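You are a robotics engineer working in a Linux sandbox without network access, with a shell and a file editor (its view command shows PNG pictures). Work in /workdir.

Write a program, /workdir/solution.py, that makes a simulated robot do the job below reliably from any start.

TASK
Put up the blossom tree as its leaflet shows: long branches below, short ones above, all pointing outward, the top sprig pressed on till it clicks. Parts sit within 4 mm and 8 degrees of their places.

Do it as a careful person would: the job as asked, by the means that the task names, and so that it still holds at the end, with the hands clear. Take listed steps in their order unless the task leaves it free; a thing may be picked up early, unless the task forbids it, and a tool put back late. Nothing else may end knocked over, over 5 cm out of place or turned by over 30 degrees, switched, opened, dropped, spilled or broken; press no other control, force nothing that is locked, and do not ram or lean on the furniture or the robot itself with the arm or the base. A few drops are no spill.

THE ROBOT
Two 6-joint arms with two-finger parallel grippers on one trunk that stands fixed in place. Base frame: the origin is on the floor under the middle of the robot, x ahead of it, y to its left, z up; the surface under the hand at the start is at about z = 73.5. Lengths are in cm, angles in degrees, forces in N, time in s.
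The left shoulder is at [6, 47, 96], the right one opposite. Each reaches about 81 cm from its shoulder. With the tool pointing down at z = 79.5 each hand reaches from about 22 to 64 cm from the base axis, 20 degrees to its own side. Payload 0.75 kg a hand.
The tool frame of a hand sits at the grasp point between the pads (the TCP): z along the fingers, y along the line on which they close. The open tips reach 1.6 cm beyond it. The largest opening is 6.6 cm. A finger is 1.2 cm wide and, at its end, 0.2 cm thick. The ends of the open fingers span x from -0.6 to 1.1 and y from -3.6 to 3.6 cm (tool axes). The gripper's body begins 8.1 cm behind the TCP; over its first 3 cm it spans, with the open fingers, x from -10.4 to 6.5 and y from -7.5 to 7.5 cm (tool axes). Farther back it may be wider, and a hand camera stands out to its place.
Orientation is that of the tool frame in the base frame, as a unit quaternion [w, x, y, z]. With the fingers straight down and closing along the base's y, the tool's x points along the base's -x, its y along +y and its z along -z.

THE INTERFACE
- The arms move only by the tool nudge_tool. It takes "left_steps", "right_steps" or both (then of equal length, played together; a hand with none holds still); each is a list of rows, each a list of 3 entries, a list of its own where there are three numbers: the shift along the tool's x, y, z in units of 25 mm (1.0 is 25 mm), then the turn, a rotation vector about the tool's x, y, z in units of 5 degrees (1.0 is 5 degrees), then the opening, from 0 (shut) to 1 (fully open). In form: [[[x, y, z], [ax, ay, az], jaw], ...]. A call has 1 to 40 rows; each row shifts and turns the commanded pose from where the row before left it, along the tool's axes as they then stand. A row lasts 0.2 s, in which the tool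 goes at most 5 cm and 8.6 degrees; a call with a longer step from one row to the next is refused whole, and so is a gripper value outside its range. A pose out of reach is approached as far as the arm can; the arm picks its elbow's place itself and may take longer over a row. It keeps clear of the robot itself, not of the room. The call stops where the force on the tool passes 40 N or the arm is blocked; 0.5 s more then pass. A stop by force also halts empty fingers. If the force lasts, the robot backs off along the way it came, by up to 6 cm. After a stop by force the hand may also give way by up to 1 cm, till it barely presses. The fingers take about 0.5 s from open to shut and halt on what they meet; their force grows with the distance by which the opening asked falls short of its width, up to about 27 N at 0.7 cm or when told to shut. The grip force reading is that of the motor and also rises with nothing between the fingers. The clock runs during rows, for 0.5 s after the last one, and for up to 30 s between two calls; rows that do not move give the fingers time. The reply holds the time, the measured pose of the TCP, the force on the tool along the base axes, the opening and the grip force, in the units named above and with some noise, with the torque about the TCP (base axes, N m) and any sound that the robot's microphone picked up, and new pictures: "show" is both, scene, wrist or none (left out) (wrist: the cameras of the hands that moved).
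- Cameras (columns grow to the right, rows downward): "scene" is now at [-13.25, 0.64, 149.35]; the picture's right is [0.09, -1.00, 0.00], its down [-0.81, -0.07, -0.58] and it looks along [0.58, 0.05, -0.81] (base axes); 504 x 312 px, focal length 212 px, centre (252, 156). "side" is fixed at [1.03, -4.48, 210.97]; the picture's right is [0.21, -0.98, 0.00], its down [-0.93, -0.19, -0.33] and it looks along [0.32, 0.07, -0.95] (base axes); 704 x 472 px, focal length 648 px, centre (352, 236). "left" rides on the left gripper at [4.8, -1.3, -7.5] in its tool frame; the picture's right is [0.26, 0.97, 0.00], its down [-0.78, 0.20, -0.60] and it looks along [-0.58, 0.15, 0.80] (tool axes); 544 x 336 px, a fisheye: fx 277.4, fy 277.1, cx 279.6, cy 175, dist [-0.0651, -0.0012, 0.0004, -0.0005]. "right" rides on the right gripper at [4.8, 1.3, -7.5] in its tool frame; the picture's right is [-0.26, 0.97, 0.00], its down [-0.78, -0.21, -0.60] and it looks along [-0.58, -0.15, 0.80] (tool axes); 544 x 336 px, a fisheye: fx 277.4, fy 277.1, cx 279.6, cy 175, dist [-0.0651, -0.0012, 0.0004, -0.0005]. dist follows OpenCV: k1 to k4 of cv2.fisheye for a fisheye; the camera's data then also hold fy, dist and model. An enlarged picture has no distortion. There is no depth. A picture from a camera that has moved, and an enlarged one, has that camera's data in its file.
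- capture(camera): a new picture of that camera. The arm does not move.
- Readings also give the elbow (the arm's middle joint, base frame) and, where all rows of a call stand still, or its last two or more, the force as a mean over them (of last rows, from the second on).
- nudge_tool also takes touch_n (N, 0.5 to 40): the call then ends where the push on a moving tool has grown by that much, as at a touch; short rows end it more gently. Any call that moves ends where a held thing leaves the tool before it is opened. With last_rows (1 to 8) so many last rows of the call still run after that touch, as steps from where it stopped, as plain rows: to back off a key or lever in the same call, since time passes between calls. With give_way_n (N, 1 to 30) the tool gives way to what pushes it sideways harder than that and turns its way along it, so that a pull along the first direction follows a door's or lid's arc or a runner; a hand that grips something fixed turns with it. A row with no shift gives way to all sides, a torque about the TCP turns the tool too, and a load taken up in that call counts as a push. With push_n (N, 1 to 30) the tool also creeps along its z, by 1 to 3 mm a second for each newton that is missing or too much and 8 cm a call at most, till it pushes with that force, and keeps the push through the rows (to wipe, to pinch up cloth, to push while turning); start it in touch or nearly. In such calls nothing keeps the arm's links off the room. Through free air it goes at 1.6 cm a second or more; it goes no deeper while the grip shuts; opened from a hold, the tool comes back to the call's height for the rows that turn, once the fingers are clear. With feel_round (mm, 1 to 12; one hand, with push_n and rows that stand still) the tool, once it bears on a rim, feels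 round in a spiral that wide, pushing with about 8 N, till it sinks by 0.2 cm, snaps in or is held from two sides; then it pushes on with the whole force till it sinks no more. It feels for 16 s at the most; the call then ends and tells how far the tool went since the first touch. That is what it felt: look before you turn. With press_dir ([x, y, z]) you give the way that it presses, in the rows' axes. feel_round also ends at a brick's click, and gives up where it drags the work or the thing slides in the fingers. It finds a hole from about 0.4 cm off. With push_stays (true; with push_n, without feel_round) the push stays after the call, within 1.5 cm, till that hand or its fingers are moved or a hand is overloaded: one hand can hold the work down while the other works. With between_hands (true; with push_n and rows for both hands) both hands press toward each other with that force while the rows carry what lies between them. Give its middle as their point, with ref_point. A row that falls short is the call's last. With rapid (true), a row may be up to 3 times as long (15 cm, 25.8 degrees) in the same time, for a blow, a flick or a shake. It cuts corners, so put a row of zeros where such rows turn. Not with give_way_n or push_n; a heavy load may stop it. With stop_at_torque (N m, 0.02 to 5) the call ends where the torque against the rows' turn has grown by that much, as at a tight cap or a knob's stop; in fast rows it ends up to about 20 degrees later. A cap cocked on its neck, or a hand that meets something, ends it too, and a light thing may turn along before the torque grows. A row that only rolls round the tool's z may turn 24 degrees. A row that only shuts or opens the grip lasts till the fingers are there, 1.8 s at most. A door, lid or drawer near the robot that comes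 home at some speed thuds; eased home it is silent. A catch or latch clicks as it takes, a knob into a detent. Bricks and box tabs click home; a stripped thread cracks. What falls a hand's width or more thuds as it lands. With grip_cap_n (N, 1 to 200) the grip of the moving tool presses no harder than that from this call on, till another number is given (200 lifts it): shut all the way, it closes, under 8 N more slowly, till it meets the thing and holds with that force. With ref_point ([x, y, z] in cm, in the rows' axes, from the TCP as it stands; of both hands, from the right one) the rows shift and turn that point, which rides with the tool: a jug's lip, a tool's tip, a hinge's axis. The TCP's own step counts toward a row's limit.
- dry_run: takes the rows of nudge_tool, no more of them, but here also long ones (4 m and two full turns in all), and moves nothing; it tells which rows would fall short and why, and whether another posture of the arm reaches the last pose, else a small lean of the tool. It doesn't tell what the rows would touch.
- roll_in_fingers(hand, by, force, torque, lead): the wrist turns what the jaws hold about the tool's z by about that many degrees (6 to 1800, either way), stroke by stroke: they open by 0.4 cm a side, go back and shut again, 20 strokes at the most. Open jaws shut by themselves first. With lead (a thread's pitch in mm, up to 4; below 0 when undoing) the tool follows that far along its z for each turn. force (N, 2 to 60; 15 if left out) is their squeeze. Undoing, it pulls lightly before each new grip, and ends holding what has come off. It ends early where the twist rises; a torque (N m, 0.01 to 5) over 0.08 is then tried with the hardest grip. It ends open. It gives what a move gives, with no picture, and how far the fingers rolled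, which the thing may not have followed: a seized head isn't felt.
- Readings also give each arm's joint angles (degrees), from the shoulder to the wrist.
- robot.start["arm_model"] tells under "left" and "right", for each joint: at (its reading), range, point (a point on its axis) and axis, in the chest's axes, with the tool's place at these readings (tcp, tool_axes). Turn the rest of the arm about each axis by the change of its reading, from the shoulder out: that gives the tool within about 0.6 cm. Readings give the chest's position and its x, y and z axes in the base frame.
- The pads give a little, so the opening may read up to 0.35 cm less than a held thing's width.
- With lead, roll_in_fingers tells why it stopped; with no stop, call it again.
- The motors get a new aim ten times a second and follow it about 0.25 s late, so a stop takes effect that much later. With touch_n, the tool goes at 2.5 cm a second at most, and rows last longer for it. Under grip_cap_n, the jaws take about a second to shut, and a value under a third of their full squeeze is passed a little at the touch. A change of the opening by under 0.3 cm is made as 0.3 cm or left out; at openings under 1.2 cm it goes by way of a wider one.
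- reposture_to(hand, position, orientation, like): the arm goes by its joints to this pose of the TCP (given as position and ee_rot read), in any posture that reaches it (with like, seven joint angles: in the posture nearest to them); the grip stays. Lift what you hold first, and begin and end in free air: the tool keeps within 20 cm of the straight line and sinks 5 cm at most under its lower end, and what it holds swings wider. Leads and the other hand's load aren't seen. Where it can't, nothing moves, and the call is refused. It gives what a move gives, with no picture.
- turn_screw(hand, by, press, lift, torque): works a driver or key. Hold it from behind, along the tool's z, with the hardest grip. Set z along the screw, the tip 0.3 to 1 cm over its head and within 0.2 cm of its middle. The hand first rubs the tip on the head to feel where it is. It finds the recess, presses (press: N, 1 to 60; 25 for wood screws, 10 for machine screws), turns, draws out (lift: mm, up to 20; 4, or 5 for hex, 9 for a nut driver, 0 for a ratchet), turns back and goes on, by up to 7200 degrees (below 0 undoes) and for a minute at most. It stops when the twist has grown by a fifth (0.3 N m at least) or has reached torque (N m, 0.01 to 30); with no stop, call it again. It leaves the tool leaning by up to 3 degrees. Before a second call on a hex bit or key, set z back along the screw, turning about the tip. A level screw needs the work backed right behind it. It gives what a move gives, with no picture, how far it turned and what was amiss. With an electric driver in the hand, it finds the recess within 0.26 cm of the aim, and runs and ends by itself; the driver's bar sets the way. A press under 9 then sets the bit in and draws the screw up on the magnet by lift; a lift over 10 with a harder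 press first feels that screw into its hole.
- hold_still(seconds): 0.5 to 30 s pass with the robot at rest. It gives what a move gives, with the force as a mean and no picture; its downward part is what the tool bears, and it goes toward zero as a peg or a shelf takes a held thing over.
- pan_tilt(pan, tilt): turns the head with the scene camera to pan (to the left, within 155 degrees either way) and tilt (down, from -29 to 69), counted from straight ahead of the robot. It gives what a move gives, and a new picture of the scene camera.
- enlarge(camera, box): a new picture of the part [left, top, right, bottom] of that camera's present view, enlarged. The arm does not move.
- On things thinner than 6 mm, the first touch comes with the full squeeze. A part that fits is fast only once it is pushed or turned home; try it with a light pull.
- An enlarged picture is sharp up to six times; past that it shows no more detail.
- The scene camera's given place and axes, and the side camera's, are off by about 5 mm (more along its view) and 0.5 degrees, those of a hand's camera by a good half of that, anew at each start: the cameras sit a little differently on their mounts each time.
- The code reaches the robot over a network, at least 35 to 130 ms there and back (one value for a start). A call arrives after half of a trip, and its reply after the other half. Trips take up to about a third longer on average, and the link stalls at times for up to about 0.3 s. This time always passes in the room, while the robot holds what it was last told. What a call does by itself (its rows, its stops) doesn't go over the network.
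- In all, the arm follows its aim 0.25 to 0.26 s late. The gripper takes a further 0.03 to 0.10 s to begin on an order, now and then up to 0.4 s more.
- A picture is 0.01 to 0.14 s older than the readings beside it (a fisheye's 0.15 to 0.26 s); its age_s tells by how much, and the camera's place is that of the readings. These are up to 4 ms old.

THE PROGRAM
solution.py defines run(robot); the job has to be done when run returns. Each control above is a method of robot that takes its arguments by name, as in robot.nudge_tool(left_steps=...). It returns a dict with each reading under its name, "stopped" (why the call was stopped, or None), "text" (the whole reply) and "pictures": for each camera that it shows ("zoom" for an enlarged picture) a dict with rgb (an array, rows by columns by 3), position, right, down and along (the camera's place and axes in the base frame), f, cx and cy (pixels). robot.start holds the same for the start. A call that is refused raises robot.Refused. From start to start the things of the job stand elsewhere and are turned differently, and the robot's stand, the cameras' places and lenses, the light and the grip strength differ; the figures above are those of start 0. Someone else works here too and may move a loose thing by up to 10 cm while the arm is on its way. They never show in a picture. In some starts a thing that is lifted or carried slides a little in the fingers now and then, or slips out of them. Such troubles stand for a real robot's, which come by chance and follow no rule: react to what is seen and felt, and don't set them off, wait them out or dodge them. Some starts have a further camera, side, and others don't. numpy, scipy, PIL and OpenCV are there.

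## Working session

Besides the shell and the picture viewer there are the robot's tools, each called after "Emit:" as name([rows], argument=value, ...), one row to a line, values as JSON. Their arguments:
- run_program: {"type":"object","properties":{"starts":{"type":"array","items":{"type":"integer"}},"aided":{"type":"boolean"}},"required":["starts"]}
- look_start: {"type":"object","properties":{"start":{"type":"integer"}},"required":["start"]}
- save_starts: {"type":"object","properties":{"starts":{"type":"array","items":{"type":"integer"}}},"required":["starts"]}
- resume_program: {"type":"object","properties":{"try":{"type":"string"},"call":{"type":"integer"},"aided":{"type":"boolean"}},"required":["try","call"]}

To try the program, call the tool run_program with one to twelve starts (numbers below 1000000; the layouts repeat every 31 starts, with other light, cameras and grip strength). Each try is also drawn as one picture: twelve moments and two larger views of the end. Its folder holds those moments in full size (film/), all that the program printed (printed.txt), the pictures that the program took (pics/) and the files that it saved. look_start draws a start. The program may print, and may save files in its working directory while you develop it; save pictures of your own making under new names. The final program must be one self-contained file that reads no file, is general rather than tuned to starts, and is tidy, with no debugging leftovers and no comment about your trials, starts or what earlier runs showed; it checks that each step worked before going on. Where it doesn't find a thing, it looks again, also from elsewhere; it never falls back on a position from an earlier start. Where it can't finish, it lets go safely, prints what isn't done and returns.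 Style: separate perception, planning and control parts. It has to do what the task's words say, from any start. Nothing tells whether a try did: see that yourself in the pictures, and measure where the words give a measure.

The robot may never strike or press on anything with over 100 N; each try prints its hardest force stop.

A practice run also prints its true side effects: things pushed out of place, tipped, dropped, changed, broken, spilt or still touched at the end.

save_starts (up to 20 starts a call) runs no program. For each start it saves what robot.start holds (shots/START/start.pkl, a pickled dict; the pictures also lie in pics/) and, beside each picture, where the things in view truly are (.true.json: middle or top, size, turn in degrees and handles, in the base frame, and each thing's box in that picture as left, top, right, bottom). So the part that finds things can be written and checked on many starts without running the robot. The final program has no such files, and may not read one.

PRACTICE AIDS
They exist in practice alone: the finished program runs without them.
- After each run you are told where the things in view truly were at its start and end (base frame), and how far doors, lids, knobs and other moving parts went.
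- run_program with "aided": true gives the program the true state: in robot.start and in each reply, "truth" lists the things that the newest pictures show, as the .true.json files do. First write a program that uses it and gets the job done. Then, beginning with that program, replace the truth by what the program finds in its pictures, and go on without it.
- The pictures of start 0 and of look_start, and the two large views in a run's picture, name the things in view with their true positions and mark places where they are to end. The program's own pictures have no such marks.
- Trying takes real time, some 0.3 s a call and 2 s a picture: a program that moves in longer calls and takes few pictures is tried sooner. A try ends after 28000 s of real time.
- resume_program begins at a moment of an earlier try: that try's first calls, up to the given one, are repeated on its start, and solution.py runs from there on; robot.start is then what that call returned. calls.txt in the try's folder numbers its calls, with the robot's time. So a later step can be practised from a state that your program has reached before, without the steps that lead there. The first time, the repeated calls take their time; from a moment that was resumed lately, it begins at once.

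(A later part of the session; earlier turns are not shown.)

```bash
cd /workdir && cat src/l_plan.py src/i_grasps.py
```

```text
from operator import attrgetter
from k_control import *

HAND_OVER, DETOUR, NO_WAY, AWKWARD, BLOCKED, BURIED = 3.0, 12.0, 36.0, 6.0, 15.0, 9.0
LIFT, HOVER, POKE, MOST_SLIDES, MOST_POKES = 3.0, 1.2, 4.0, 5, 12
COST = attrgetter("cost")


def strain(q, slack=0.0):
    """Drawback of working in these postures; infinite near a limit or with a straight wrist."""
    margin = np.degrees(np.concatenate([np.minimum(q - JOINT_LOW, JOINT_HIGH - q), np.abs(q[..., 4:5]) - np.radians(5)], -1))
    cost = (1.5 * np.square(np.maximum(1 - margin / 18, 0)) + 2 * np.maximum(2.5 - margin, 0)).sum(-1)
    return np.where(margin.min(-1) < 2.5 - 2 * slack, np.inf, cost)


def action_costs(hand, now, things, tools, widths, slack=0.0):
    """For rows of tool poses to go through, with the fingers opened for a width: the drawback and the first posture."""
    q = np.moveaxis(inverse(hand, tools), -2, 1)
    cost = strain(q, slack).max(-1) + np.where(np.ptp(q, axis=2).max(-1) > 0.7, np.inf, travel(now, q[:, :, 0]) / 250)
    q, cost = q[np.arange(len(q)), cost.argmin(1)], cost.min(1)
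    gap, least = np.ones(len(q)), 0.15 - 0.2 * slack
    for width in np.unique(widths):
        reach, balls = Reach(hand, things, width + PLAY), padded(width + PLAY)
        for moment in range(tools.shape[1]):
            rows = np.flatnonzero((widths == width) & (gap > least) & np.isfinite(cost))
            if len(rows):
                gap[rows] = np.minimum(gap[rows], clearance(things, carry(tools[rows, moment], balls), 1.0))
                if moment in (0, tools.shape[1] - 1):
                    gap[rows] = np.minimum(gap[rows], reach.arm_gap(q[rows, moment], 1.5) - 0.3)
    return np.where(gap > least, cost + 2.5 * (1 - gap) ** 2 + 25 * np.maximum(0.15 - gap, 0), np.inf), q[:, 0]


def coming(tools):
    """The tool poses of a grasp: backed off, half way, lifted, and at the thing."""
    return np.stack([tools @ shift(z=-BACK), tools @ shift(z=-BACK / 2), shift(z=LIFT) @ tools, tools], 1)


def leaving(tools, high):
    """The tool poses of a release: that high over the place, half way, backed off, half way, and at the place."""
    return np.stack([shift(z=high) @ tools, shift(z=high / 2) @ tools, tools @ shift(z=-BACK), tools @ shift(z=-BACK / 2), tools], 1)


def tree(trunk, filled):
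    """Shapes and poses of a trunk with these places filled."""
    return [(TRUNK.shape, trunk)] + [(PLACES[index][0].shape, trunk @ PLACES[index][1]) for index in filled]


def pushed(model, T, point, stroke):
    """Where a lying part ends when this point of it is pushed along a level stroke."""
    balls = carry(T, model.shape.balls)
    levers, weights = np.r_[balls[:, :3], [point]] * [1, 1, 0], balls[:, 3] ** 2
    levers -= np.average(levers[:-1], 0, weights)
    squares = np.square(levers).sum(1)
    return moved(T, np.r_[stroke, np.cross(levers[-1], stroke) / (np.average(squares[:-1], 0, weights) + squares[-1])], point)


class Pick(NamedTuple):
    """A way to get at a thing; with a stroke, the fingers don't grip it but push it, to where it is expected to end."""
    cost: float
    body: Body = None
    hand: str = None
    grasp: Grasp = None
    posture: np.ndarray = None
    stroke: np.ndarray = None
    end: np.ndarray = None


class Slide(NamedTuple):
    """A move of the whole tree over the board, its first straight leg, and the loose parts in its way."""
    cost: float
    leg: np.ndarray
    whole: np.ndarray
    struck: set


NO_SLIDE = Slide(0.0, np.eye(4), np.eye(4), set())


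class Planner:
    """Chooses parts, grasps, hand-overs and seats, each by the least drawback."""

    def __init__(self, room):
        self.room, self.misses, self.slide, self.slides_left, self.pokes_left = room, [], NO_SLIDE, MOST_SLIDES, MOST_POKES

    def scenery(self, *without):
        """All but the arms; the fingertips may brush the board."""
        return self.room.things(without) + self.room.furniture(sunk=0.3)

    def all_puts(self, model, things, seat, slack=0.0):
        """The drawback of each firm grasp (columns) of each hand (rows) for setting a part on its seat."""
        grasps = grasps_for(model)
        tools, widths = leaving(seat @ grasps.tool[:grasps.firm], DEPTH[model.name] + HOVER), grasps.width[:grasps.firm]
        return np.array([action_costs(hand, self.room.posture(hand), things, tools, widths, slack)[0] for hand in HANDS]) + grasps.cost[:grasps.firm]

    def ease(self, pot, trunk, places, filled):
        """The least drawback of filling each of these places of a tree that stands so."""
        things = [(POT.shape, pot)] + self.room.furniture()
        return np.array([min(self.all_puts(PLACES[index][0], things + tree(trunk, set(filled) - {index}), trunk @ PLACES[index][1]).min(), BLOCKED)
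                         for index in places])

    def seats(self, model):
        """Where the next part of this kind may go: the drawback, and the pose in its host's frame."""
        room, pot = self.room, self.room.place(self.room.pot)
        if model is TRUNK:
            costs = np.array([self.ease(pot, pot @ seat, range(4, 8), range(7)).sum() for seat in TRUNK_SEATS])
            return list(zip(0.5 * (costs - costs.min()), TRUNK_SEATS))
        if model is SPRIG:
            return [(0.0, PLACES[-1][1] @ turn(2, angle)) for angle in range(0, 360, 24)]
        free, trunk = [k for k, place in enumerate(PLACES) if place[0] is model and k not in room.mounted], room.place(room.trunk)
        loss = self.ease(pot, trunk, free, [*room.mounted, *free]) - self.ease(pot, trunk, free, room.mounted)
        return [(loss.max() - own, PLACES[k][1]) for own, k in zip(loss, free)]

    def outlook(self, model, seats, without):
        """The drawback still to come, with hand-overs, once a hand (rows) has a part with a firm grasp (columns)."""
        grasps, things, host = grasps_for(model), self.scenery(*without), self.room.place(self.room.host(model))
        for slack in (0.0, 0.7):
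            ahead = np.min([drawback + self.all_puts(model, things, host @ seat, slack) for drawback, seat in seats], 0)
            if np.isfinite(ahead).any():
                break
        for _ in range(3):
            ahead = np.minimum(ahead, HAND_OVER + 0.5 * grasps.cost[:grasps.firm] + (grasps.pairs + ahead[::-1, None]).min(-1))
        return ahead

    def pick_costs(self, model, T, things, slack=1.0):
        """The drawback, and the first posture, of each grasp (columns) of each hand (rows) for a part that lies so."""
        grasps = grasps_for(model)
        cost, q = zip(*(action_costs(hand, self.room.posture(hand), things, coming(T @ grasps.tool), grasps.width, slack) for hand in HANDS))
        return np.array(cost) + 0.3 * grasps.cost, np.array(q)

    def best_pick(self, bodies, ahead=None, slack=1.0):
        """The best way to take one of the bodies; a grasp with no way onward serves to lay it down anew."""
        picks = [Pick(np.inf)]
        for body in bodies:
            grasps, T, things = grasps_for(body.model), self.room.place(body), self.scenery(body)
            cost, q = self.pick_costs(body.model, T, things, slack)
            cost[:, :grasps.firm] += 2 * DETOUR if ahead is None else np.minimum(ahead, 2 * DETOUR)
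            cost[:, grasps.firm:] += 2 * DETOUR
            cost += self.room.plugged(body) * 0.8 * np.linalg.norm(grasps.point[:, :2], axis=1)
            cost += 4 * (self.room.gap(body.model, shift(z=LIFT) @ T, [body]) < -0.3)
            cost += RANDOM.uniform(1, 3, cost.shape) * sum(norm(spot - self.room.middle(body)) < 3 for spot in self.misses)
            side, k = np.unravel_index(cost.argmin(), cost.shape)
            picks.append(Pick(cost[side, k], body, HANDS[side], grasps.each[k], q[side, k]))
        return min(picks, key=COST)

    def firm_pick(self, body):
        pick = self.best_pick([body], 0.0)
        if not pick.body or pick.grasp.rough:
            raise Setback(f"the {body.model.name} can't be got at")
        return pick

    def grown(self, model):
        """The tree as it will stand once all parts of this kind are on it."""
        room = self.room
        trunk = room.place(room.trunk) if room.planted else room.place(room.pot) @ TRUNK_SEATS[0]
        return tree(trunk, range({TRUNK: 0, LONG: 4}.get(model, 7)))

    def access(self, model, T, things, ahead=0.0):
        """The least drawback of a grasp on a part that lies so among these things."""
        costs, firm = self.pick_costs(model, T, things)[0], grasps_for(model).firm
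        return min((costs[:, :firm] + ahead).min(), costs[:, firm:].min(initial=NO_WAY) + np.min(ahead) + DETOUR, NO_WAY)

    def near_parts(self):
        room = self.room
        return [part for part in room.loose() if part.sure and norm((room.middle(part) - room.middle(room.pot))[:2]) < 28]

    def endangered(self, model):
        """The loose parts that will be hard to get at once all parts of this kind are on the tree."""
        room, grown, near = self.room, self.grown(model), self.near_parts()
        losses = [np.ptp([self.access(part.model, room.place(part), self.scenery(part) + more) for more in ([], grown)]) for part in near]
        return [near[k] for k in np.argsort(losses)[::-1] if losses[k] > 2.5]

    def next_pick(self):
        """What to take next, and whether it is only to be moved aside."""
        room, model = self.room, self.room.due()
        if pick := room.planted and self.plan_slide() or self.plan_poke():
            return pick, True
        due = [room.trunk] if model is TRUNK else [part for part in room.loose() if part.sure and part.model is model]
        endangered = self.endangered(model)
        urgent = [part for part in endangered if part in due][:1]
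        for part in endangered:
            if part not in urgent and (pick := self.best_pick([part])).body:
                return pick, True
        ahead = self.outlook(model, self.seats(model), due * (model is TRUNK))
        for bodies in (urgent, due):
            if (pick := self.best_pick(bodies, ahead)).body:
                return pick, False
        for body in due:
            for part in room.loose():
                if part is not body and part.sure and self.hinders(part, body) and (pick := self.best_pick([part])).body:
                    return pick, True
        return self.best_pick(due, ahead, slack=1.5 + 0.5 * RANDOM.random()), False

    def hinders(self, part, body):
        return np.isfinite(self.pick_costs(body.model, self.room.place(body), self.scenery(body, part))[0]).any()

    def moved_tree(self, move):
        return [(shape, move @ T) for shape, T in self.room.things(self.room.parts)]

    def awkwardness(self, move):
        """How hard the free places are to fill, after this move of the whole tree."""
        room = self.room
        pot, trunk = move @ room.place(room.pot), move @ room.place(room.trunk)
        costs = [self.ease(pot, trunk, [k], range(4 if k < 4 else 7))[0] for k in range(len(PLACES)) if k not in room.mounted]
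        return 0.7 * max(costs) + 0.3 * np.mean(costs)

    def burdens(self, move):
        """How hard each part near the tree is to get at, after this move of the whole tree."""
        things = self.moved_tree(move) + self.room.furniture(sunk=0.3)
        return np.array([self.access(part.model, self.room.place(part), things) for part in self.near_parts()])

    def legs(self, before, turns):
        """The straight slides of the whole tree, from where an earlier move has taken it, that keep it on the board and off the holders."""
        room = self.room
        pot, board = before @ room.place(room.pot), room.place(room.board)
        balls = np.concatenate([carry(T, shape.balls) for shape, T in self.moved_tree(before)])

        def clear(gaps):
            return (gaps >= np.minimum(gaps[0] + np.linspace(-0.1, 0.6, len(gaps)), 0.6)).all()

        for far, heading, yaw in grid((4.4, 8, 12), range(60, 301, 30), turns):
            step = np.r_[spin(2, np.radians(heading)) @ [far, 0, 0], 0, 0, np.radians(yaw)]
            moves = np.array([moved(np.eye(4), t * step, pot[:3, 3]) for t in np.linspace(0, 1, 8)])
            swept, inside = carry(moves, balls), (BOARD_HALF - np.abs((inv(board) @ moves @ pot)[:, :2, 3])).min(1)
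            if clear(clearance(room.furniture()[2:], swept)) and inside.min() > min(inside[0] - 0.5, 6):
                struck = {part for part in room.loose() if not clear(clearance([(part.model.shape, room.place(part))], swept))}
                yield Slide(0.25 * far + 0.01 * abs(yaw), moves[-1], moves[-1] @ before, struck)

    def detours(self):
        """Slides in two legs, one for each place that they lead to."""
        slides = [Slide(first.cost + second.cost, first.leg, second.whole, first.struck | second.struck)
                  for first in self.legs(np.eye(4), [0]) for second in self.legs(first.whole, [0])]
        pot = self.room.middle(self.room.pot)
        return {tuple(apply(slide.whole, pot) // 4): slide for slide in sorted(slides, key=COST, reverse=True)}.values()

    def gainful(self, slides):
        """Of these slides, best first, those that are worth their trouble; they also count the parts that they would bury as struck."""
        now, burdens, near, options = self.awkwardness(np.eye(4)), self.burdens(np.eye(4)), self.near_parts(), []
        buried = burdens == NO_WAY
        for slide in slides:
            relief, after = now - self.awkwardness(slide.whole), self.burdens(slide.whole)
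            hindering = slide.struck | {part for part, loss in zip(near, after - burdens) if loss > 2.5}
            gain = (relief if now >= AWKWARD else min(relief, 0)) + BURIED * (after[buried] < NO_WAY).sum() - slide.cost - 0.7 * len(hindering)
            if gain > 0 and not any(part in slide.struck for part, lost in zip(near, buried) if lost):
                options.append(slide._replace(cost=-gain, struck=hindering))
        return sorted(options, key=COST)

    def plan_slide(self):
        """If the tree stands too far off, or buries a part: a pick of its trunk to slide it by, or of a part in the way of that."""
        room, self.slide = self.room, NO_SLIDE
        if not self.slides_left or self.awkwardness(np.eye(4)) < AWKWARD and NO_WAY not in self.burdens(np.eye(4)):
            return None
        trunk, grasps = room.place(room.trunk), grasps_for(TRUNK)
        cost, q = self.pick_costs(TRUNK, trunk, self.scenery(room.trunk))
        for slide in self.gainful(self.legs(np.eye(4), (-20, 0, 20))) or self.gainful(self.detours()):
            things = [thing for thing in self.moved_tree(slide.leg) if thing[0] is not TRUNK.shape] + room.furniture()
            total = cost + self.pick_costs(TRUNK, slide.leg @ trunk, things)[0] + 0.5 * grasps.point[:, 2]
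            side, k = np.unravel_index(total.argmin(), total.shape)
            pick = self.best_pick(slide.struck) if slide.struck else Pick(total[side, k], room.trunk, HANDS[side], grasps.each[k], q[side, k])
            if np.isfinite(total[side, k]) and pick.body:
< truncated lines 260-266 >
...e(body), all_turns()[all_turns()[:, 2, 2] < -0.55]
        balls, fingertips = carry(T, body.model.shape.balls), carry(tools, gripper(PLAY).balls[gripper(PLAY).balls[:, 2] > 0])
        floor = (balls[:, 2] - balls[:, 3]).min() - room.floor_gap(body.model, T[None])[0]
        tools[:, :3, 3] = -1.6 * tools[:, :3, 2]
        tools[:, 2, 3] = floor + 0.45 - (fingertips[..., 2] - fingertips[..., 3]).min(-1)
        tools, targets = RANDOM.choice(tools, count), RANDOM.choice(balls[balls[:, 2] < balls[:, 2].min() + 1.2], count)
        headings, runs = spin(2, RANDOM.uniform(0, 2 * np.pi, count))[..., 0], targets[:, 3:] + RANDOM.uniform(1, 4, (count, 1))
        tools[:, :2, 3] += (targets[:, :3] - runs * headings)[:, :2]
        strokes, picks = (runs + POKE - 1) * headings, []
        for hand in HANDS:
            rows = np.flatnonzero(in_range(inverse(hand, tools)).any(1))[:4000]
            swept = np.stack([tools[rows]] * 4 + [tools[rows] @ shift(z=-BACK)], 1)
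            swept[:, :, :3, 3] += np.array([0, 0.33, 0.67, 1, 1])[:, None] * strokes[rows, None]
            (come, postures), (sweep, _) = (action_costs(hand, room.posture(hand), things, poses, np.zeros(len(rows)), 1.0)
                                            for things, poses in ((self.scenery(), coming(tools[rows])), (self.scenery(body), swept)))
            picks += [Pick(cost, body, hand, Grasp(inv(T) @ tools[k], 0.0, apply(inv(T) @ tools[k], UP)), q, strokes[k],
                           pushed(body.model, T, targets[k, :3], POKE * headings[k]))
                      for k, cost, q in zip(rows, come + sweep, postures) if np.isfinite(cost)]
        return sorted(picks, key=COST)

    def plight(self, part, end):
        """Drawback of pushing a part to a pose: for being far off, near the board's edge or near other things, and for running into them."""
        room, start, shape = self.room, self.room.place(part), part.model.shape
        gaps = clearance(room.things([part]) + room.furniture()[2:], carry(np.array([start, blend(start, end, 0.5), end]), shape.balls))
        far = min(norm(end[:3, 3] - shoulder) for shoulder in SHOULDER.values())
        beyond = (np.abs(apply(inv(room.place(room.board)) @ end, shape.middle)[:2]) - BOARD_HALF).max()
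        return max(far - 55, 0) + 2 * max(beyond + 5, 0) - gaps[2] + NO_WAY * (gaps.min() < min(gaps[0], 0) - 0.2)

    def best_poke(self, part, things):
        picks = [pick._replace(cost=0.3 * pick.cost + self.plight(part, pick.end)) for pick in self.strokes(part)[:600]]
        picks = [pick._replace(cost=pick.cost + 0.5 * self.access(part.model, pick.end, things)) for pick in sorted(picks, key=COST)[:40]]
        return min(picks, key=COST, default=Pick(np.inf))

    def plan_poke(self):
        """If a part lies where it can't be gripped: a push that leaves it better placed."""
        room, things = self.room, self.moved_tree(np.eye(4)) + self.room.furniture(sunk=0.3)
        for part in room.loose() if self.pokes_left else ():
            if part.sure and not room.plugged(part) and self.access(part.model, room.place(part), things) == NO_WAY:
                if (pick := self.best_poke(part, things)).cost < self.plight(part, room.place(part)) + 0.5 * NO_WAY:
                    return pick
        return None

    def best_put(self, body, seats):
        """For a part as it is held: the drawback, the seat, and the posture over it."""
        room, (drawbacks, poses) = self.room, map(np.array, zip(*seats))
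        tools = room.place(room.host(body.model)) @ poses @ inv(room.belief.value[body])
        cost, q = action_costs(body.hand, room.posture(body.hand), self.scenery(body), leaving(tools, DEPTH[body.model.name] + HOVER),
                               np.full(len(seats), body.grasp.width), slack=1.0)
        cost += drawbacks + body.failures * RANDOM.uniform(0, 3, len(cost))
        return cost.min(), poses[cost.argmin()], q[cost.argmin()]

    def takes(self, body, ahead):
        """The drawback of each firm grasp with which the other hand could take the part over."""
        grasps, hold = grasps_for(body.model), inv(self.room.belief.value[body])
        onward = ahead[HANDS.index(OTHER[body.hand])]
        cost = HAND_OVER + grasps.beside(hold, body.grasp.width, np.isfinite(onward) & grasps.apart_from(apply(hold, [0, 0, 0.9]))) + onward
        return cost + body.failures * RANDOM.uniform(0, 1.5, len(cost))

    def meeting(self, body, grasp):
        """Postures, over the board and low, in which one hand offers the part and the other comes up to it."""
        room, giver, taker = self.room, body.hand, OTHER[body.hand]
        board, things, T = room.place(room.board), self.scenery(body), np.tile(all_turns(), (4, 1, 1))
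        spots = RANDOM.uniform([-30, -24, 9], [0, 24, 36], (len(T), 3))
        T[:, :3, 3] = apply(board, spots) - apply(T, [body.model.shape.middle])[:, 0]
        giving, taking = T @ inv(room.belief.value[body]), T @ grasp.tool
        cost = 0.05 * spots[:, 2] + 0.12 * np.maximum(-22 - spots[:, 0], 0)
        for hand, tools in ((giver, giving), (taker, taking)):
            q = inverse(hand, tools)
            cost = cost + (strain(q) + travel(room.posture(hand), q) / 150).min(1)
        order = np.argsort(cost)[:min(800, np.isfinite(cost).sum())]
        order = order[clearance(things, carry(T[order], body.model.shape.balls)) > SAFE_GAP + 0.5] if len(order) else order
        if not len(order):
            return None
        backed = [np.stack([tools[order] @ shift(z=-back) for back in backs], 1) for tools, backs in ((giving, (0, BACK)), (taking, (BACK, 0)))]
        (give, offered), (take, poised) = (action_costs(hand, room.posture(hand), things, tools, np.full(len(order), width))
                                           for hand, tools, width in zip((giver, taker), backed, (body.grasp.width, grasp.width)))
        total = cost[order] + give + take
        for k in np.argsort(total)[:min(20, np.isfinite(total).sum())]:
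            gaps = [Reach(hand, things + [(arm_shape(OTHER[hand], other), np.eye(4))], 2).gap(q)
                    for hand, q, other in ((giver, offered[k], poised[k]), (taker, poised[k], offered[k]))]
            if min(gaps) > 1.5:
                return offered[k], poised[k]
        return None

    def open_spots(self, body):
        """Ways to lay a held part flat on the board, clear of the rest: drawbacks, its poses, and the postures over them."""
        room, model, hand = self.room, body.model, body.hand
        balls = carry(all_turns(), model.shape.balls)
        lowest = (balls[..., 2] - balls[..., 3]).min(-1)
        weight = np.average(balls[..., 2], -1, model.shape.balls[:, 3] ** 2) - lowest
        turns = RANDOM.integers(len(weight), size=12000)
        T, cost = all_turns()[turns], 3 * (weight - weight.min())[turns]
        T[:, :2, 3] = RANDOM.uniform([-28, -25], [8, 25], (len(T), 2)) - apply(T, [model.shape.middle])[:, 0, :2]
        T[:, 2, 3] = 0.1 - lowest[turns]
        on_board = (np.abs(apply(T, model.shape.balls[:, :3])[..., :2]) < np.array(BOARD_HALF) - 1.5).all((1, 2))
        T, others = room.place(room.board) @ T, room.things([body]) + room.furniture()[2:]
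        cost += np.where(on_board, 0, np.inf) + strain(inverse(hand, T @ inv(room.belief.value[body]))).min(1)
        if room.known(room.pot):
            pots = apply(np.array([self.slide.leg, self.slide.whole]), [room.middle(room.pot)])[:, 0, :2]
            cost += 0.4 * np.maximum(22 - np.linalg.norm(apply(T, [model.shape.middle])[..., :2] - pots, axis=-1).min(1), 0)
        T, cost = T[np.argsort(cost)[:1500]], np.sort(cost)[:1500]
        gap = clearance(others, carry(T, model.shape.balls))
        action, q = action_costs(hand, room.posture(hand), self.scenery(body), leaving(T @ inv(room.belief.value[body]), LIFT),
                                 np.full(len(T), body.grasp.width), slack=0.5)
        cost += action + np.where(gap > 0.7, 3 - gap, np.inf)
        if not np.isfinite(cost).any():
            raise Setback(f"there is no room to lay the {model.name} down")
        return cost, T, q

    def waiting_place(self, body):
        """A posture over an open spot, if possible where the other hand's camera can come."""
        cost, T, q = self.open_spots(body)
        return q[(cost + 0.1 * np.abs(T[:, 1, 3]) + RANDOM.uniform(0, 2, len(cost))).argmin()]

    def resting_place(self, body):
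        """The posture over an open spot from which the part is easily taken on its way again."""
        room, model, (cost, T, q) = self.room, body.model, self.open_spots(body)
        if not (room.known(room.pot) and room.known(room.trunk)):
            return q[cost.argmin()]
        ahead = self.outlook(model, self.seats(model), [body]) if model is room.due() else 0.0
        things = self.scenery(body) + [(shape, self.slide.whole @ T) for shape, T in self.grown(SPRIG) if model is not TRUNK]
        tried = np.argsort(cost + RANDOM.uniform(0, 5, len(cost)))[:min(30, np.isfinite(cost).sum())]
        return q[min(tried, key=lambda k: cost[k] + self.access(model, T[k], things, ahead))]
from h_motion import *

PLAY, BACK = 1.3, 4.5
ROUND, SQUARE, ACROSS = range(0, 180, 15), (0, 90), (0,)
ANY_LEAN, SIDEWAYS = range(0, 360, 15), [*range(45, 136, 15), *range(225, 316, 15)]


def padded(opening):
    """Balls that fill a hand, with a margin that grows from the fingertips to its body."""
    balls = gripper(opening).balls.copy()
    balls[:, 3] += np.clip(-0.07 * balls[:, 2], 0, 0.5)
    return balls


class Grasp(NamedTuple):
    """A way to hold a thing; a rough one, by the blossoms, only serves to fetch it from a tight spot."""
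    tool: np.ndarray
    width: float
    point: np.ndarray
    site: int = 0
    cost: float = 0.0
    rough: bool = False


def own_gap(model, grasp):
    """How far a part stays from the hand that comes up to it and shuts, where it is not to be touched."""
    part = carry(inv(grasp.tool), model.shape.balls)
    coming = np.concatenate([part + [0, 0, back, 0] for back in (0, 1.5, 3)])
    gap = (gripper(grasp.width + PLAY).distance(coming[:, :3]) - coming[:, 3]).min()
    return gap if grasp.rough or gap < 0 else min(gap, (gripper(grasp.width + 0.5).distance(part[:, :3]) - part[:, 3]).min() + 0.25)


def firm_grasps(sites):
    """Each site has a point, an axis, a width, the closing line's azimuths, the hand's leans, the fingertips' depths and a drawback."""
    for site, (point, axis, width, azimuths, leans, depths, drawback) in enumerate(sites):
        for azimuth, lean, depth in grid(azimuths, leans, depths):
            G = frame(point, axis, [1, 0.01, 0.01]) @ turn(2, azimuth) @ turn(1, lean) @ shift(z=depth - 1.6)
            yield Grasp(G, width, np.array(point, float), site, drawback + 0.8 * (depths[0] - depth))


def crown_grasps(model):
    """Grasps on a branch's blossoms in which both fingers meet them well inside their pads, and nearly opposite each other."""
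    balls = np.array(BLOSSOMS[model.name] if model in (LONG, SHORT) else [])
    for turns, depth in ((T, depth) for T in all_turns()[::4] for depth in (1.2, 2.4) if len(balls)):
        G = pose(turns[:3, :3], model.heart) @ shift(z=depth - 1.6)
        x, y, z, radius = carry(inv(G), balls).T
        inside = np.minimum(1.6 - z, 0.6 + 0.35 * (1.6 - z) - np.abs(x))
        extents = [side * y + np.sqrt(np.maximum(radius ** 2 - np.minimum(inside, 0) ** 2, 0)) - 9 * (inside < -radius) for side in (1, -1)]
        (i, j), (upper, lower) = np.argmax(extents, 1), np.max(extents, 1)
        skew = np.hypot(x[i] - x[j], z[i] - z[j]) / max(upper + lower, 0.1)
        if min(inside[i], inside[j]) > 0.35 and skew < 0.3 and upper + lower < FULL_OPENING - 0.5:
            G = G @ shift(y=(upper - lower) / 2)
            yield Grasp(G, FULL_OPENING - PLAY, apply(G, [0, 0, 1.6 - depth]), -1, 9 + 25 * skew - 4 * min(inside[i], inside[j], 1), True)


def blindness(model, tool):
    """How much of a part its own blossoms hide from the camera of the hand that comes up to it."""
    eye = apply(tool @ shift(z=-BACK), camera_mount("left")[:3, 3] * [1, 0, 1])
    return 1 - in_sight([(Shape(blossoms(model.name)), np.eye(4))], eye, np.array(LANDMARKS[model.name])).mean() if model is not TRUNK else 0


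class Grasps:
    """All the ways to hold one kind of part: as a list, the firm ones first, and each of their fields as an array."""

    def __init__(self, model, sites):
        self.each = []
        for grasp in (*firm_grasps(sites), *crown_grasps(model)):
            gap = own_gap(model, grasp)
            for tool in (grasp.tool, grasp.tool @ turn(2, 180)) if gap > 0.1 else ():
                self.each.append(grasp._replace(tool=tool, cost=grasp.cost + 4 * max(0.45 - gap, 0) + 2 * blindness(model, tool) ** 2))
        self.tool, self.width, self.point, self.site, self.cost, self.rough = (np.array(column) for column in zip(*self.each))
        self.firm = (~self.rough).sum()

    def apart_from(self, point):
        """Which firm grasps hold the part elsewhere."""
        return np.linalg.norm(self.point[:self.firm] - point, axis=1) > 1.2

    def beside(self, G, width, wanted):
        """Drawback of each wanted firm grasp while another hand holds the part with G; infinite where the hands would meet."""
        cost, other = np.full(self.firm, np.inf), [(gripper(width + 0.6 * PLAY), G)]
        wanted = np.flatnonzero(wanted & (self.tool[:self.firm, :3, 2] @ G[:3, 2] < 0.6))
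        for own in np.unique(self.width[wanted]):
            rows = wanted[self.width[wanted] == own]
            gap = clearance(other, carry(self.tool[rows], padded(own + PLAY)), 1.0)
            cost[rows] = np.where(gap > 0.3, 2.5 * (1 - gap) ** 2, np.inf)
        return cost

    @cached_property
    def pairs(self):
        """The same for every two firm grasps."""
        later = np.arange(self.firm) > np.arange(self.firm)[:, None]
        cost = np.array([self.beside(grasp.tool, grasp.width, self.apart_from(grasp.point) & own) for grasp, own in zip(self.each, later)], np.float32)
        return np.minimum(cost, cost.T)


@lru_cache(maxsize=None)
def grasps_for(model):
    peg = ([0, 0, -1.3], UP, 0.8, SQUARE, ANY_LEAN, (0.6,), 0.3)
    knob = ([0, 0, 1.3], UP, KNOB_WIDTH, ACROSS, ANY_LEAN, (0.8, 0.4), 0.0)
    sites = {"long": [knob, peg, ([1.7, 0, 1.73], [1, 0, 0.09], 1.04, ROUND, ANY_LEAN, (0.6,), 0.7),
                      ([3.0, 0, 1.94], [1, 0, 0.33], 0.97, ROUND, ANY_LEAN, (0.55,), 1.2)],
             "short": [knob, peg, ([1.65, 0, 1.9], [1, 0, 0.45], 1.0, ROUND, ANY_LEAN, (0.6, 0.35), 0.9)],
             "sprig": [([0, 0, 1.45], UP, CAP_WIDTH, ROUND, SIDEWAYS, (0.85, 0.55), 0.0)],
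             "trunk": [([0, 0, 14.6], UP, 2.15, ROUND, ANY_LEAN, (0.9,), 0.0), ([0, 0, 1.3], UP, 1.6, SQUARE, ANY_LEAN, (0.9,), 1.0)]
             + [(apply(T, [0, 0, -1]), UP, 1.46, (45, 135), ANY_LEAN, (0.8,), 1.5) for T in SOCKETS[:4]]}
    return Grasps(model, sites[model.name])
```

```bash
cd /workdir && grep -n "KNOB_WIDTH\|CAP_WIDTH" src/*.py | head; grep -E "shut |pick_up|SETBACK|parts" runs/034_start106/log.txt | awk -F'[][ ]' '$2>=520 && $2<=760' | cut -c1-150; ls runs/034_start106/ck | tr '\n' ' '; ls runs/034_start106/pics | awk -F_ '$1>=525 && $1<=560' | tr '\n' ' '
```

```text
src/e_kit.py:5:MOSS_TOP, CAP_WIDTH, KNOB_WIDTH = 4.97, 2.1, 1.4
src/i_grasps.py:99:    knob = ([0, 0, 1.3], UP, KNOB_WIDTH, ACROSS, ANY_LEAN, (0.8, 0.4), 0.0)
src/i_grasps.py:103:             "sprig": [([0, 0, 1.45], UP, CAP_WIDTH, ROUND, SIDEWAYS, (0.85, 0.55), 0.0)],
src/j_eyes.py:117:                body.form = SPRIG.squeezed(room.belief.value[body][1, :3], min((room.openings[body.hand] + 0.1) / CAP_WIDTH, 1))
src/m_skills.py:157:        widest = max(grasp.width, KNOB_WIDTH - 0.2) + 0.25 if gently else grasp.width + 0.6
[529 909s] pick_up short right site2 cost 12.6
[536 938s]  shut right 1.65 11.1
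[538 941s]  SETBACK the fingers missed the short
[547 953s]  parts sh[ 44 -21]/2? sure 1 of 2
[551 962s]  parts sh[ 44 -21]/1 sure 2 of 2
[551 962s] pick_up short right site2 cost 13.8
[557 985s]  shut right 1.71 11.1
[559 988s]  SETBACK the fingers missed the short
[568 1002s]  parts sh[ 44 -21]/1? sure 1 of 2
[572 1010s]  parts sh[ 44 -21]/2 sure 2 of 2
[572 1010s] pick_up short right site2 cost 16.1
[578 1030s]  shut right 1.65 11.1
[580 1034s]  SETBACK the fingers missed the short
[589 1046s]  parts sh[ 44 -21]/4? sure 1 of 2
[593 1054s]  parts sh[ 44 -21]/1 sure 2 of 2
[593 1054s] pick_up short right site2 cost 19.1
[598 1074s]  shut right 1.57 11.0
[600 1078s]  SETBACK the fingers missed the short
[609 1092s]  parts sh[ 44 -21]/3? sure 1 of 2
[613 1102s]  parts sh[ 44 -21]/1 sure 2 of 2
[613 1102s] pick_up short right site2 cost 21.8
[619 1125s]  shut right 1.54 10.9
[621 1128s]  SETBACK the fingers missed the short
[629 1138s]  parts sh[ 44 -21]/3? sure 1 of 2
[633 1148s]  parts sh[ 44 -21]/2 sure 2 of 2
[633 1148s] pick_up short right site2 cost 26.7
[639 1170s]  shut right 1.6 11.0
[641 1174s]  SETBACK the fingers missed the short
[650 1186s]  parts sh[ 44 -20]/21? sure 1 of 2
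[654 1199s]  parts sh[ 44 -21]/1 sure 2 of 2
[654 1199s] pick_up short right site2 cost 21.8
[661 1224s]  shut right 1.82 10.7
[663 1227s]  SETBACK the fingers missed the short
[672 1242s]  parts sh[ 44 -21]/3? sure 1 of 2
[676 1252s]  parts sh[ 44 -21]/1 sure 2 of 2
[676 1252s] pick_up short right site2 cost 28.3
[682 1274s]  shut right 1.62 11.1
[684 1277s]  SETBACK the fingers missed the short
[693 1290s]  parts sh[ 44 -20]/20? sure 1 of 2
[697 1303s]  parts sh[ 44 -21]/1 sure 2 of 2
[697 1303s] pick_up short right site2 cost 30.8
[704 1326s]  shut right 1.62 10.1
[706 1330s]  SETBACK the fingers missed the short
[715 1342s]  parts sh[ 44 -20]/23? sure 1 of 2
[719 1352s]  parts sh[ 44 -21]/13 sure 2 of 2
[719 1352s] pick_up short right site-1R cost 39.9
[721 1365s]  SETBACK the short is not where it was
[729 1371s]  parts sh[ 44 -20]/21? sure 1 of 2
[733 1381s]  parts sh[ 44 -20]/14? sure 1 of 2
[737 1392s]  parts sh[ 44 -21]/2 sure 2 of 2
[737 1392s] pick_up short right site2 cost 25.5
[744 1415s]  shut right 1.4 11.1
[750 1444s]   shut right 0.95 30.7
[760 1467s]  shut left 0.7 31.1
102.pkl 11.pkl 118.pkl 162.pkl 176.pkl 200.pkl 212.pkl 224.pkl 253.pkl 269.pkl 277.pkl 301.pkl 309.pkl 333.pkl 341.pkl 353.pkl 378.pkl 386.pkl 398.pkl 411.pkl 449.pkl 458.pkl 482.pkl 490.pkl 503.pkl 529.pkl 547.pkl 568.pkl 589.pkl 609.pkl 629.pkl 650.pkl 672.pkl 693.pkl 715.pkl 729.pkl 752.pkl 765.pkl 77.pkl 779.pkl 804.pkl 813.pkl 820.pkl 832.pkl 838.pkl 850.pkl 889.pkl 525_zoom.json 525_zoom.png 526_zoom.json 526_zoom.png 528_zoom.json 528_zoom.png 533_zoom.json 533_zoom.png 534_zoom.json 534_zoom.png 538_zoom.json 538_zoom.png 539_zoom.json 539_zoom.png 546_zoom.json 546_zoom.png 547_zoom.json 547_zoom.png 548_zoom.json 548_zoom.png 553_zoom.json 553_zoom.png 554_zoom.json 554_zoom.png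 555_zoom.json 555_zoom.png 557_zoom.json 557_zoom.png 558_zoom.json 558_zoom.png 559_zoom.json 559_zoom.png 
```

```bash
cd /workdir && cat src/d_models.py src/e_kit.py | head -230
```

```text
from copy import copy
from c_shapes import *

PAINTS = ("bark", "peg", "bloom", "socket", "moss", "glaze", "holder", "board", "table", "finger", "paper", "hole")
KIT_PAINTS = 6


def square(half, z, corner=0.0):
    """A ring of points round a square, with rounded corners if wanted."""
    return np.array([[sx * (half - corner) + corner * np.cos(a), sy * (half - corner) + corner * np.sin(a), z]
                     for k, (sx, sy) in enumerate([(1, 1), (-1, 1), (-1, -1), (1, -1)])
                     for a in np.radians(90 * k + np.array([0, 30, 60, 90] if corner else [0]))])


def circle(radius, z, count=16):
    a = np.arange(count) * 2 * np.pi / count
    return np.c_[radius * np.cos(a), radius * np.sin(a), np.full(count, z)]


class Solid:
    """An exact convex body, lofted through rings of points: its planes, and its edges with the planes beside them."""

    def __init__(self, rings, paint, creases=True, traced=True, joined=(), at=np.eye(4)):
        rings = np.array([apply(at, ring) for ring in rings])
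        m, n = rings.shape[:2]
        points, sides, planes = rings.reshape(-1, 3), {}, []
        faces = [[i * n + j, i * n + (j + 1) % n, i * n + n + (j + 1) % n, i * n + n + j] for i in range(m - 1) for j in range(n)]
        for face in faces + [list(range(n)), list(range(m * n - n, m * n))]:
            P = points[face]
            normal = unit(np.cross(P - P.mean(0), np.roll(P, -1, 0) - P.mean(0)).sum(0))
            normal *= np.sign(normal @ (P.mean(0) - points.mean(0)))
            for a, b in zip(face, face[1:] + face[:1]):
                sides.setdefault((min(a, b), max(a, b)), []).append(len(planes))
            planes.append(np.r_[normal, -normal @ P.mean(0)])
        sides = {(a, b): faces for (a, b), faces in sides.items() if a // n != b // n or a // n not in joined}
        self.planes, self.paint = np.array(planes), PAINTS.index(paint)
        self.ends, self.beside = points[np.array(list(sides))], self.planes[np.array(list(sides.values()))]
        self.creased = ((self.beside[:, 0, :3] * self.beside[:, 1, :3]).sum(1) < 0.5) & creases
        self.traced, self.sunk, self.outward = traced, False, self.beside[..., :3].sum(1)


class Hollow(Solid):
    """A square mouth in a top face: its lower edge shows where the wall faces the eye, else its upper edge."""

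    def __init__(self, upper, lower, depth, paint, at):
        super().__init__([square(lower, -depth), square(upper, 0)], paint, at=at)
        walls, top, height = -self.planes[:4], self.planes[-1], apply(inv(at), self.ends)[..., 2]
        upper_edges, lower_edges = (height > -1e-6).all(1), (height < -1e-6).all(1)
        self.ends = np.r_[self.ends[upper_edges], self.ends[lower_edges]]
        wall = walls[np.abs(self.ends.mean(1) @ walls[:, :3].T + walls[:, 3]).argmin(1)]
        self.beside = np.stack([wall, np.r_[[top] * 4, wall[4:]]], 1)
        self.creased, self.sunk, self.planes = np.arange(8) >= 4, True, self.planes[:0]
        self.outward = self.ends.mean(1) - np.repeat(self.ends.reshape(2, 8, 3).mean(1), 4, 0)


def limb(path, radii, paint="bark", **options):
    """Round solids along a bent line."""
    path = np.array(path, float)
    along = unit(np.diff(path, axis=0))
    along = unit(np.r_[along[:1], along[:-1] + along[1:], along[-1:]])
    rings = [apply(frame(p, z, [0.3, 0.9, 0.01]), circle(r, 0)) for p, z, r in zip(path, along, radii)]
    return [Solid(rings[i:i + 2], paint, creases=False, joined=(0, 1), **options) for i in range(len(path) - 1)]


def sphere_points(count):
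    k = np.arange(count) + 0.5
    z, a = 1 - 2 * k / count, k * np.pi * (3 - 5 ** 0.5)
    return np.c_[np.sqrt(1 - z * z) * np.cos(a), np.sqrt(1 - z * z) * np.sin(a), z]


class Model:
    """A thing of the kit: exact solids for tracing edges, and a rough painted shape for all else."""
    SIDES = sphere_points(160)

    def __init__(self, name, solids, pieces, mark=None, cell=0.3):
        self.name, self.shape, self.mark, self.cell = name, Shape(pieces), mark, cell
        traced = [s for s in solids if s.traced]
        self.ends, self.beside, self.creased, self.outward = (np.concatenate([getattr(s, key) for s in traced])
                                                              for key in ("ends", "beside", "creased", "outward"))
        self.paint, self.sunk = (np.concatenate([[getattr(s, key)] * len(s.ends) for s in traced]) for key in ("paint", "sunk"))
        planes = [s.planes for s in solids if len(s.planes)]
        self.planes, self.first = np.concatenate(planes), np.cumsum([0] + [len(p) for p in planes[:-1]])
        if mark:
            balls = Shape([piece for piece in pieces if piece[3] == mark]).balls
            self.heart = np.average(balls[:, :3], 0, balls[:, 3] ** 2)

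    def squeezed(self, direction, ratio):
        """The model as it looks when a grip has narrowed it."""
        S, twin = np.eye(3) - (1 - ratio) * np.outer(direction, direction), copy(self)
        twin.ends, twin.beside, twin.planes = self.ends @ S, self.beside @ pose(np.linalg.inv(S)), self.planes @ pose(np.linalg.inv(S))
        twin.looks = (self.looks[0] @ S.astype(np.float32), *self.looks[1:])
        return twin

    def outline(self, eye, spacing):
        """Points on the edges that an eye sees: place, direction, outward side (zero on a crease) and paint."""
        front = self.beside @ np.r_[eye, 1] > 0
        rim = front[:, 0] != front[:, 1]
        edges = np.flatnonzero(rim | (front.all(1) & self.creased))
        lengths = np.linalg.norm(self.ends[edges, 1] - self.ends[edges, 0], axis=1)
        marks = np.arange(spacing / 2, lengths.sum(), spacing)
        k = np.searchsorted(np.cumsum(lengths), marks)
        edges, t = edges[k], (np.cumsum(lengths)[k] - marks) / lengths[k]
        along = self.ends[edges, 1] - self.ends[edges, 0]
        X = self.ends[edges, 0] + along * t[:, None]
        rate = (X - eye).astype(np.float32) @ self.planes[:, :3].T.astype(np.float32)
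        cut = -(self.planes @ np.r_[eye, 1]).astype(np.float32) / np.where(rate == 0, 1e-9, rate)
        enter = np.maximum.reduceat(np.where(rate < 0, cut, 0), self.first, 1)
        leave = np.minimum.reduceat(np.where(rate >= 0, cut, 9), self.first, 1)
        slack = np.where(self.sunk[edges], 0.9, 0.03) / np.linalg.norm(X - eye, axis=1)
        seen = ~((enter < leave - 1e-4) & (enter < 1 - slack[:, None])).any(1)
        outward = np.where(self.sunk[edges, None], self.outward[edges], self.outward[edges] * rim[edges, None])
        return X[seen], unit(along[seen]), outward[seen], self.paint[edges[seen]]

    @cached_property
    def looks(self):
        """For each side that it may be seen from: points, and their colour layers and weights, on it and just beside it."""
        shape, cell, random = self.shape, self.cell, np.random.default_rng(1)
        X = grid(*[np.arange(a - cell, b + cell, cell * 0.6) for a, b in zip(shape.low, shape.high)])
        X = X[np.abs(shape.distance(X) + 0.3 * cell) < 0.42 * cell]
        paints = np.array([PAINTS.index(piece[3]) for piece in shape.pieces])[shape.distances(X).argmin(0)]
        count, out = 130, []
        for side in self.SIDES:
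            F = frame(shape.middle, side, [0.6, 0.7, 0.1])
            Y = apply(inv(F), X)
            corner = Y[:, :2].min(0) - 3 * cell
            spot = np.round((Y[:, :2] - corner) / cell).astype(int)
            nearest, order = np.full(spot.max(0) + 4, -1), np.argsort(Y[:, 2])
            nearest[tuple(spot[order].T)] = order
            depth, source = ndimage.distance_transform_edt(nearest < 0, return_indices=True)
            cells = np.argwhere((depth == 0) | ((depth > 1.2) & (depth < 2.3)))
            owner, beside = nearest[tuple(source[:, cells[:, 0], cells[:, 1]])], depth[tuple(cells.T)] > 0
            weight = np.where(paints[owner] == PAINTS.index("bloom"), 0.45, np.where(paints[owner] == PAINTS.index("peg"), 2.0, 1.0))
            layer = paints[owner] + KIT_PAINTS * beside
            order = np.argsort(layer, kind="stable")
            picked = order[np.searchsorted(np.cumsum(weight[order]), (np.arange(count) + random.random(count)) * weight.sum() / count)]
            points = apply(F, np.c_[corner + cells * cell, Y[owner, 2]][picked])
            out.append((points, layer[picked], weight.sum() * cell ** 2 / count))
        return tuple(np.array(column, np.float32) for column in zip(*out))
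from d_models import *

TABLE_TOP, BOARD_TOP, BOARD_HALF = 73.5, 74.4, (31.0, 27.5)
TRUNK_PEG, BRANCH_PEG, TRUNK_TOP, PIN_TOP = 2.87, 2.0, 15.5, 16.7
MOSS_TOP, CAP_WIDTH, KNOB_WIDTH = 4.97, 2.1, 1.4
SOCKETS = [turn(2, angle) @ shift(radius, 0, top) for angle, radius, top in
           [(45, 5, 8.3), (135, 5, 7.5), (225, 5, 8.5), (315, 5, 7.7), (0, 2.9, 12.7), (110, 2.9, 13.5), (-110, 2.9, 13.1)]]
HOLDERS = ([(-25.6 + 9.2 * k, 14.5, 1.52, 2.2) for k in range(4)] + [(-24.7 + 8.5 * k, -15.5, 1.52, 2.2) for k in range(3)]
           + [(-23.55, 0, 2.27, 2.9)])
STANDS = upright([(x, y, height, yaw) for x, y, _, height in HOLDERS[:-1] for yaw in (0, 90, 180, 270)])
BLOSSOMS = {
    "long": [(5.7, 0.4, 4.3, 1.0), (5.7, 0.0, 3.6, 1.2), (6.3, 0.8, 5.5, 1.1), (6.4, 0.5, 2.9, 1.1), (6.5, 0.1, 3.9, 1.7), (7.3, -1.3, 4.6, 1.2),
             (7.4, 1.2, 4.0, 1.3), (7.9, 2.2, 4.5, 0.8), (8.4, -0.2, 4.1, 1.2), (8.4, -2.1, 5.7, 0.8), (8.5, 1.2, 3.5, 0.6), (10.3, -0.5, 4.1, 0.8)],
    "short": [(3.6, -1.0, 3.5, 0.8), (3.7, 0.3, 4.5, 1.2), (3.9, 0.7, 5.6, 1.0), (4.2, -0.3, 3.5, 1.1), (4.4, 0.7, 3.5, 1.0), (4.8, -1.5, 4.2, 0.8),
              (5.3, -1.4, 3.8, 0.6), (6.1, 1.1, 3.6, 0.6)],
    "sprig": [(-1.6, 0.0, 5.2, 1.0), (-0.4, -0.3, 5.8, 0.8), (0.1, -0.4, 6.6, 0.7), (0.1, 0.5, 6.5, 0.6), (0.1, 0.2, 4.8, 1.1), (1.9, -0.1, 5.3, 0.9)]}


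def blossoms(name):
    return [ball(b[:3], b[3], "bloom") for b in BLOSSOMS[name]]


def pot_model():
    solids = [Solid([square(5.85, 0), square(5.85, 5.39)], "glaze"), Hollow(5.4, 5.399, 5.39 - MOSS_TOP, "moss", shift(z=5.39)),
              Hollow(0.945, 0.82, 0.14, "hole", shift(z=MOSS_TOP))]
    pieces = [block([0, 0, 2.2], [5.85, 5.85, 2.2], 0.1, "glaze"), block([0, 0, MOSS_TOP - 0.5], [5.4, 5.4, 0.5], 0.1, "moss")]
    pieces += [block(spin(2, a) @ [5.6, 0, 4.7], [0.25, 5.85, 0.7], 0.1, "glaze", spin(2, a)) for a in np.arange(4) * np.pi / 2]
    return Model("pot", solids, pieces, "moss", 0.5)


def trunk_model():
    solids = [Solid([square(0.595, 0), square(0.8, 0.42), square(0.8, TRUNK_PEG)], "peg"),
              Solid([circle(2.3, TRUNK_PEG, 20), circle(2.18, 3.07, 20)], "bark", joined=(1,)),
              Solid([circle(2.1, 3.1), circle(1.5, 4.7)], "bark", traced=False), Solid([circle(1.5, 4.7), circle(1.17, 12)], "bark", traced=False),
              Solid([circle(1.17, 12, 20), circle(1.045, TRUNK_TOP, 20)], "bark", joined=(0,)),
              Solid([circle(0.4, TRUNK_TOP), circle(0.4, 16.38), circle(0.285, PIN_TOP)], "peg", creases=False)]
    pieces = [block([0, 0, 1.45], [0.8, 0.8, 1.45], 0.15, "peg"), rod([0, 0, 4.4], [0, 0, 7], 1.5, "bark"), rod([0, 0, 7], [0, 0, 11], 1.3, "bark"),
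              rod([0, 0, 11], [0, 0, 14.4], 1.1, "bark"), rod([0, 0, 15.5], [0, 0, 16.3], 0.4, "peg")]
    pieces += [block([0, 0, 14.9], [0.85, 0.85, 0.6], 0.45, "bark", spin(2, a)) for a in (0, np.pi / 4)]
    pieces += [rod([0, 0, 3.5], end, 0.55, "bark") for end in circle(1.8, 3.4, 8)]
    for T in SOCKETS:
        root, elbow = np.r_[1.2 * unit(T[:2, 3]), T[2, 3] - 4.0], apply(T, [-0.2, 0, -2.8])
        solids += [Solid([square(0.728, -2.1), square(0.728, 0)], "socket", at=T), Hollow(0.533, 0.415, 0.12, "hole", T),
                   Solid([square(0.728, -2.5), square(0.728, -2.11)], "bark", traced=False, at=T)] + limb([root, elbow], [0.65, 0.55], traced=False)
        pieces += [block(apply(T, [0, 0, -1.1]), [0.73, 0.73, 1.1], 0.1, "socket", T[:3, :3]), rod(root, elbow, 0.62, "bark")]
    return Model("trunk", solids, pieces, "socket", 0.4)


def branch_model(name, bend, end):
    path = [[0.2, 0, 1.61], [bend, 0, 1.81], [end, 0, 2.6]]
    bevel = [(0, 0.295), (0.04, 0.155), (0.155, 0.04), (0.31, 0)]
    rings = bevel + [(2.2 - z, inset) for z, inset in bevel[::-1]]
    solids = [Solid([square(0.28, -BRANCH_PEG), square(0.402, 0.25 - BRANCH_PEG), square(0.402, 0)], "peg"),
              Solid([square(0.7 - inset, z, 0.311 - inset) for z, inset in rings], "bark", creases=False)] + limb(path, [0.536, 0.49, 0.39])
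    pieces = [block([0, 0, -0.95], [0.4, 0.4, 1.05], 0.2, "peg"), block([0, 0, 1.1], [0.7, 0.7, 1.1], 0.3, "bark"),
              rod(path[0], path[1], 0.52, "bark"), rod(path[1], path[2], 0.45, "bark")]
    return Model(name, solids, pieces + blossoms(name), "bloom")


def sprig_model():
    solids = [Solid([circle(1.047, 0, 24), circle(1.047, 2.2, 24), circle(0.42, 3.0, 24)], "bark")]
    pieces = [rod([0, 0, 1.05], [0, 0, 1.8], 1.05, "bark"), rod([0, 0, 2.6], [0, 0, 3.6], 0.4, "bark")]
    pieces += [rod(end * [-1, -1, 1], end, 0.4, "bark") for end in circle(0.65, 0.4, 8)[:4]]
    return Model("sprig", solids, pieces + blossoms("sprig"), "bloom")


def board_model():
    solids = [Solid([square(1, z) * [*BOARD_HALF, 1] for z in (TABLE_TOP - BOARD_TOP, 0)], "board", creases=False)]
    solids += [Solid([square(half, 0), square(half, height)], "holder", at=shift(x, y)) for x, y, half, height in HOLDERS]
    return Model("board", solids, [block([0, 0, -2], [*BOARD_HALF, 2], 0, "board")])


POT, TRUNK, SPRIG, BOARD = pot_model(), trunk_model(), sprig_model(), board_model()
LONG, SHORT = branch_model("long", 2.6, 5.0), branch_model("short", 1.48, 2.75)
BLOCKS = Shape([block([x, y, height / 2], [half, half, height / 2]) for x, y, half, height in HOLDERS])
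LEAFLET = Shape([block([14.6, 0, 13], [1.2, 22, 14.5], 0.5, R=spin(1, np.radians(15))), block([24, 0, 13], [7, 22, 14], 0.5)])
PRINTED_BLOSSOMS = Shape([block([15.6, 0, 15.5], [0.7, 20.5, 12], 0.5, R=spin(1, np.radians(15)))])
PLACES = [(LONG, T) for T in SOCKETS[:4]] + [(SHORT, T) for T in SOCKETS[4:]] + [(SPRIG, shift(z=TRUNK_TOP))]
TRUNK_SEATS = [turn(2, 90 * k) @ shift(z=2.27) for k in range(4)]
DEPTH = {"trunk": MOSS_TOP - TRUNK_SEATS[0][2, 3], "long": BRANCH_PEG, "short": BRANCH_PEG, "sprig": PIN_TOP - TRUNK_TOP}
TIPS = {"trunk": [0, 0, 0], "long": [0, 0, -BRANCH_PEG], "short": [0, 0, -BRANCH_PEG], "sprig": [0, 0, 0]}
LANDMARKS = {"long": [[0, 0, -1.5], [0, 0, -0.5], [0, 0, 0.6], [0, 0, 1.6], [1.7, 0, 1.7], [3.2, 0, 2.0]],
             "short": [[0, 0, -1.5], [0, 0, -0.5], [0, 0, 0.6], [0, 0, 1.6], [1.6, 0, 1.8]],
             "sprig": [[0, 0, 0.2], [0, 0, 1.2], [0, 0, 2.2]],
             "trunk": [[0, 0, 1.0], [0, 0, 16]] + [T[:3, 3] for T in SOCKETS],
             "pot": np.r_[square(5.6, 5.6), [[0, 0, 5.2]]]}
```

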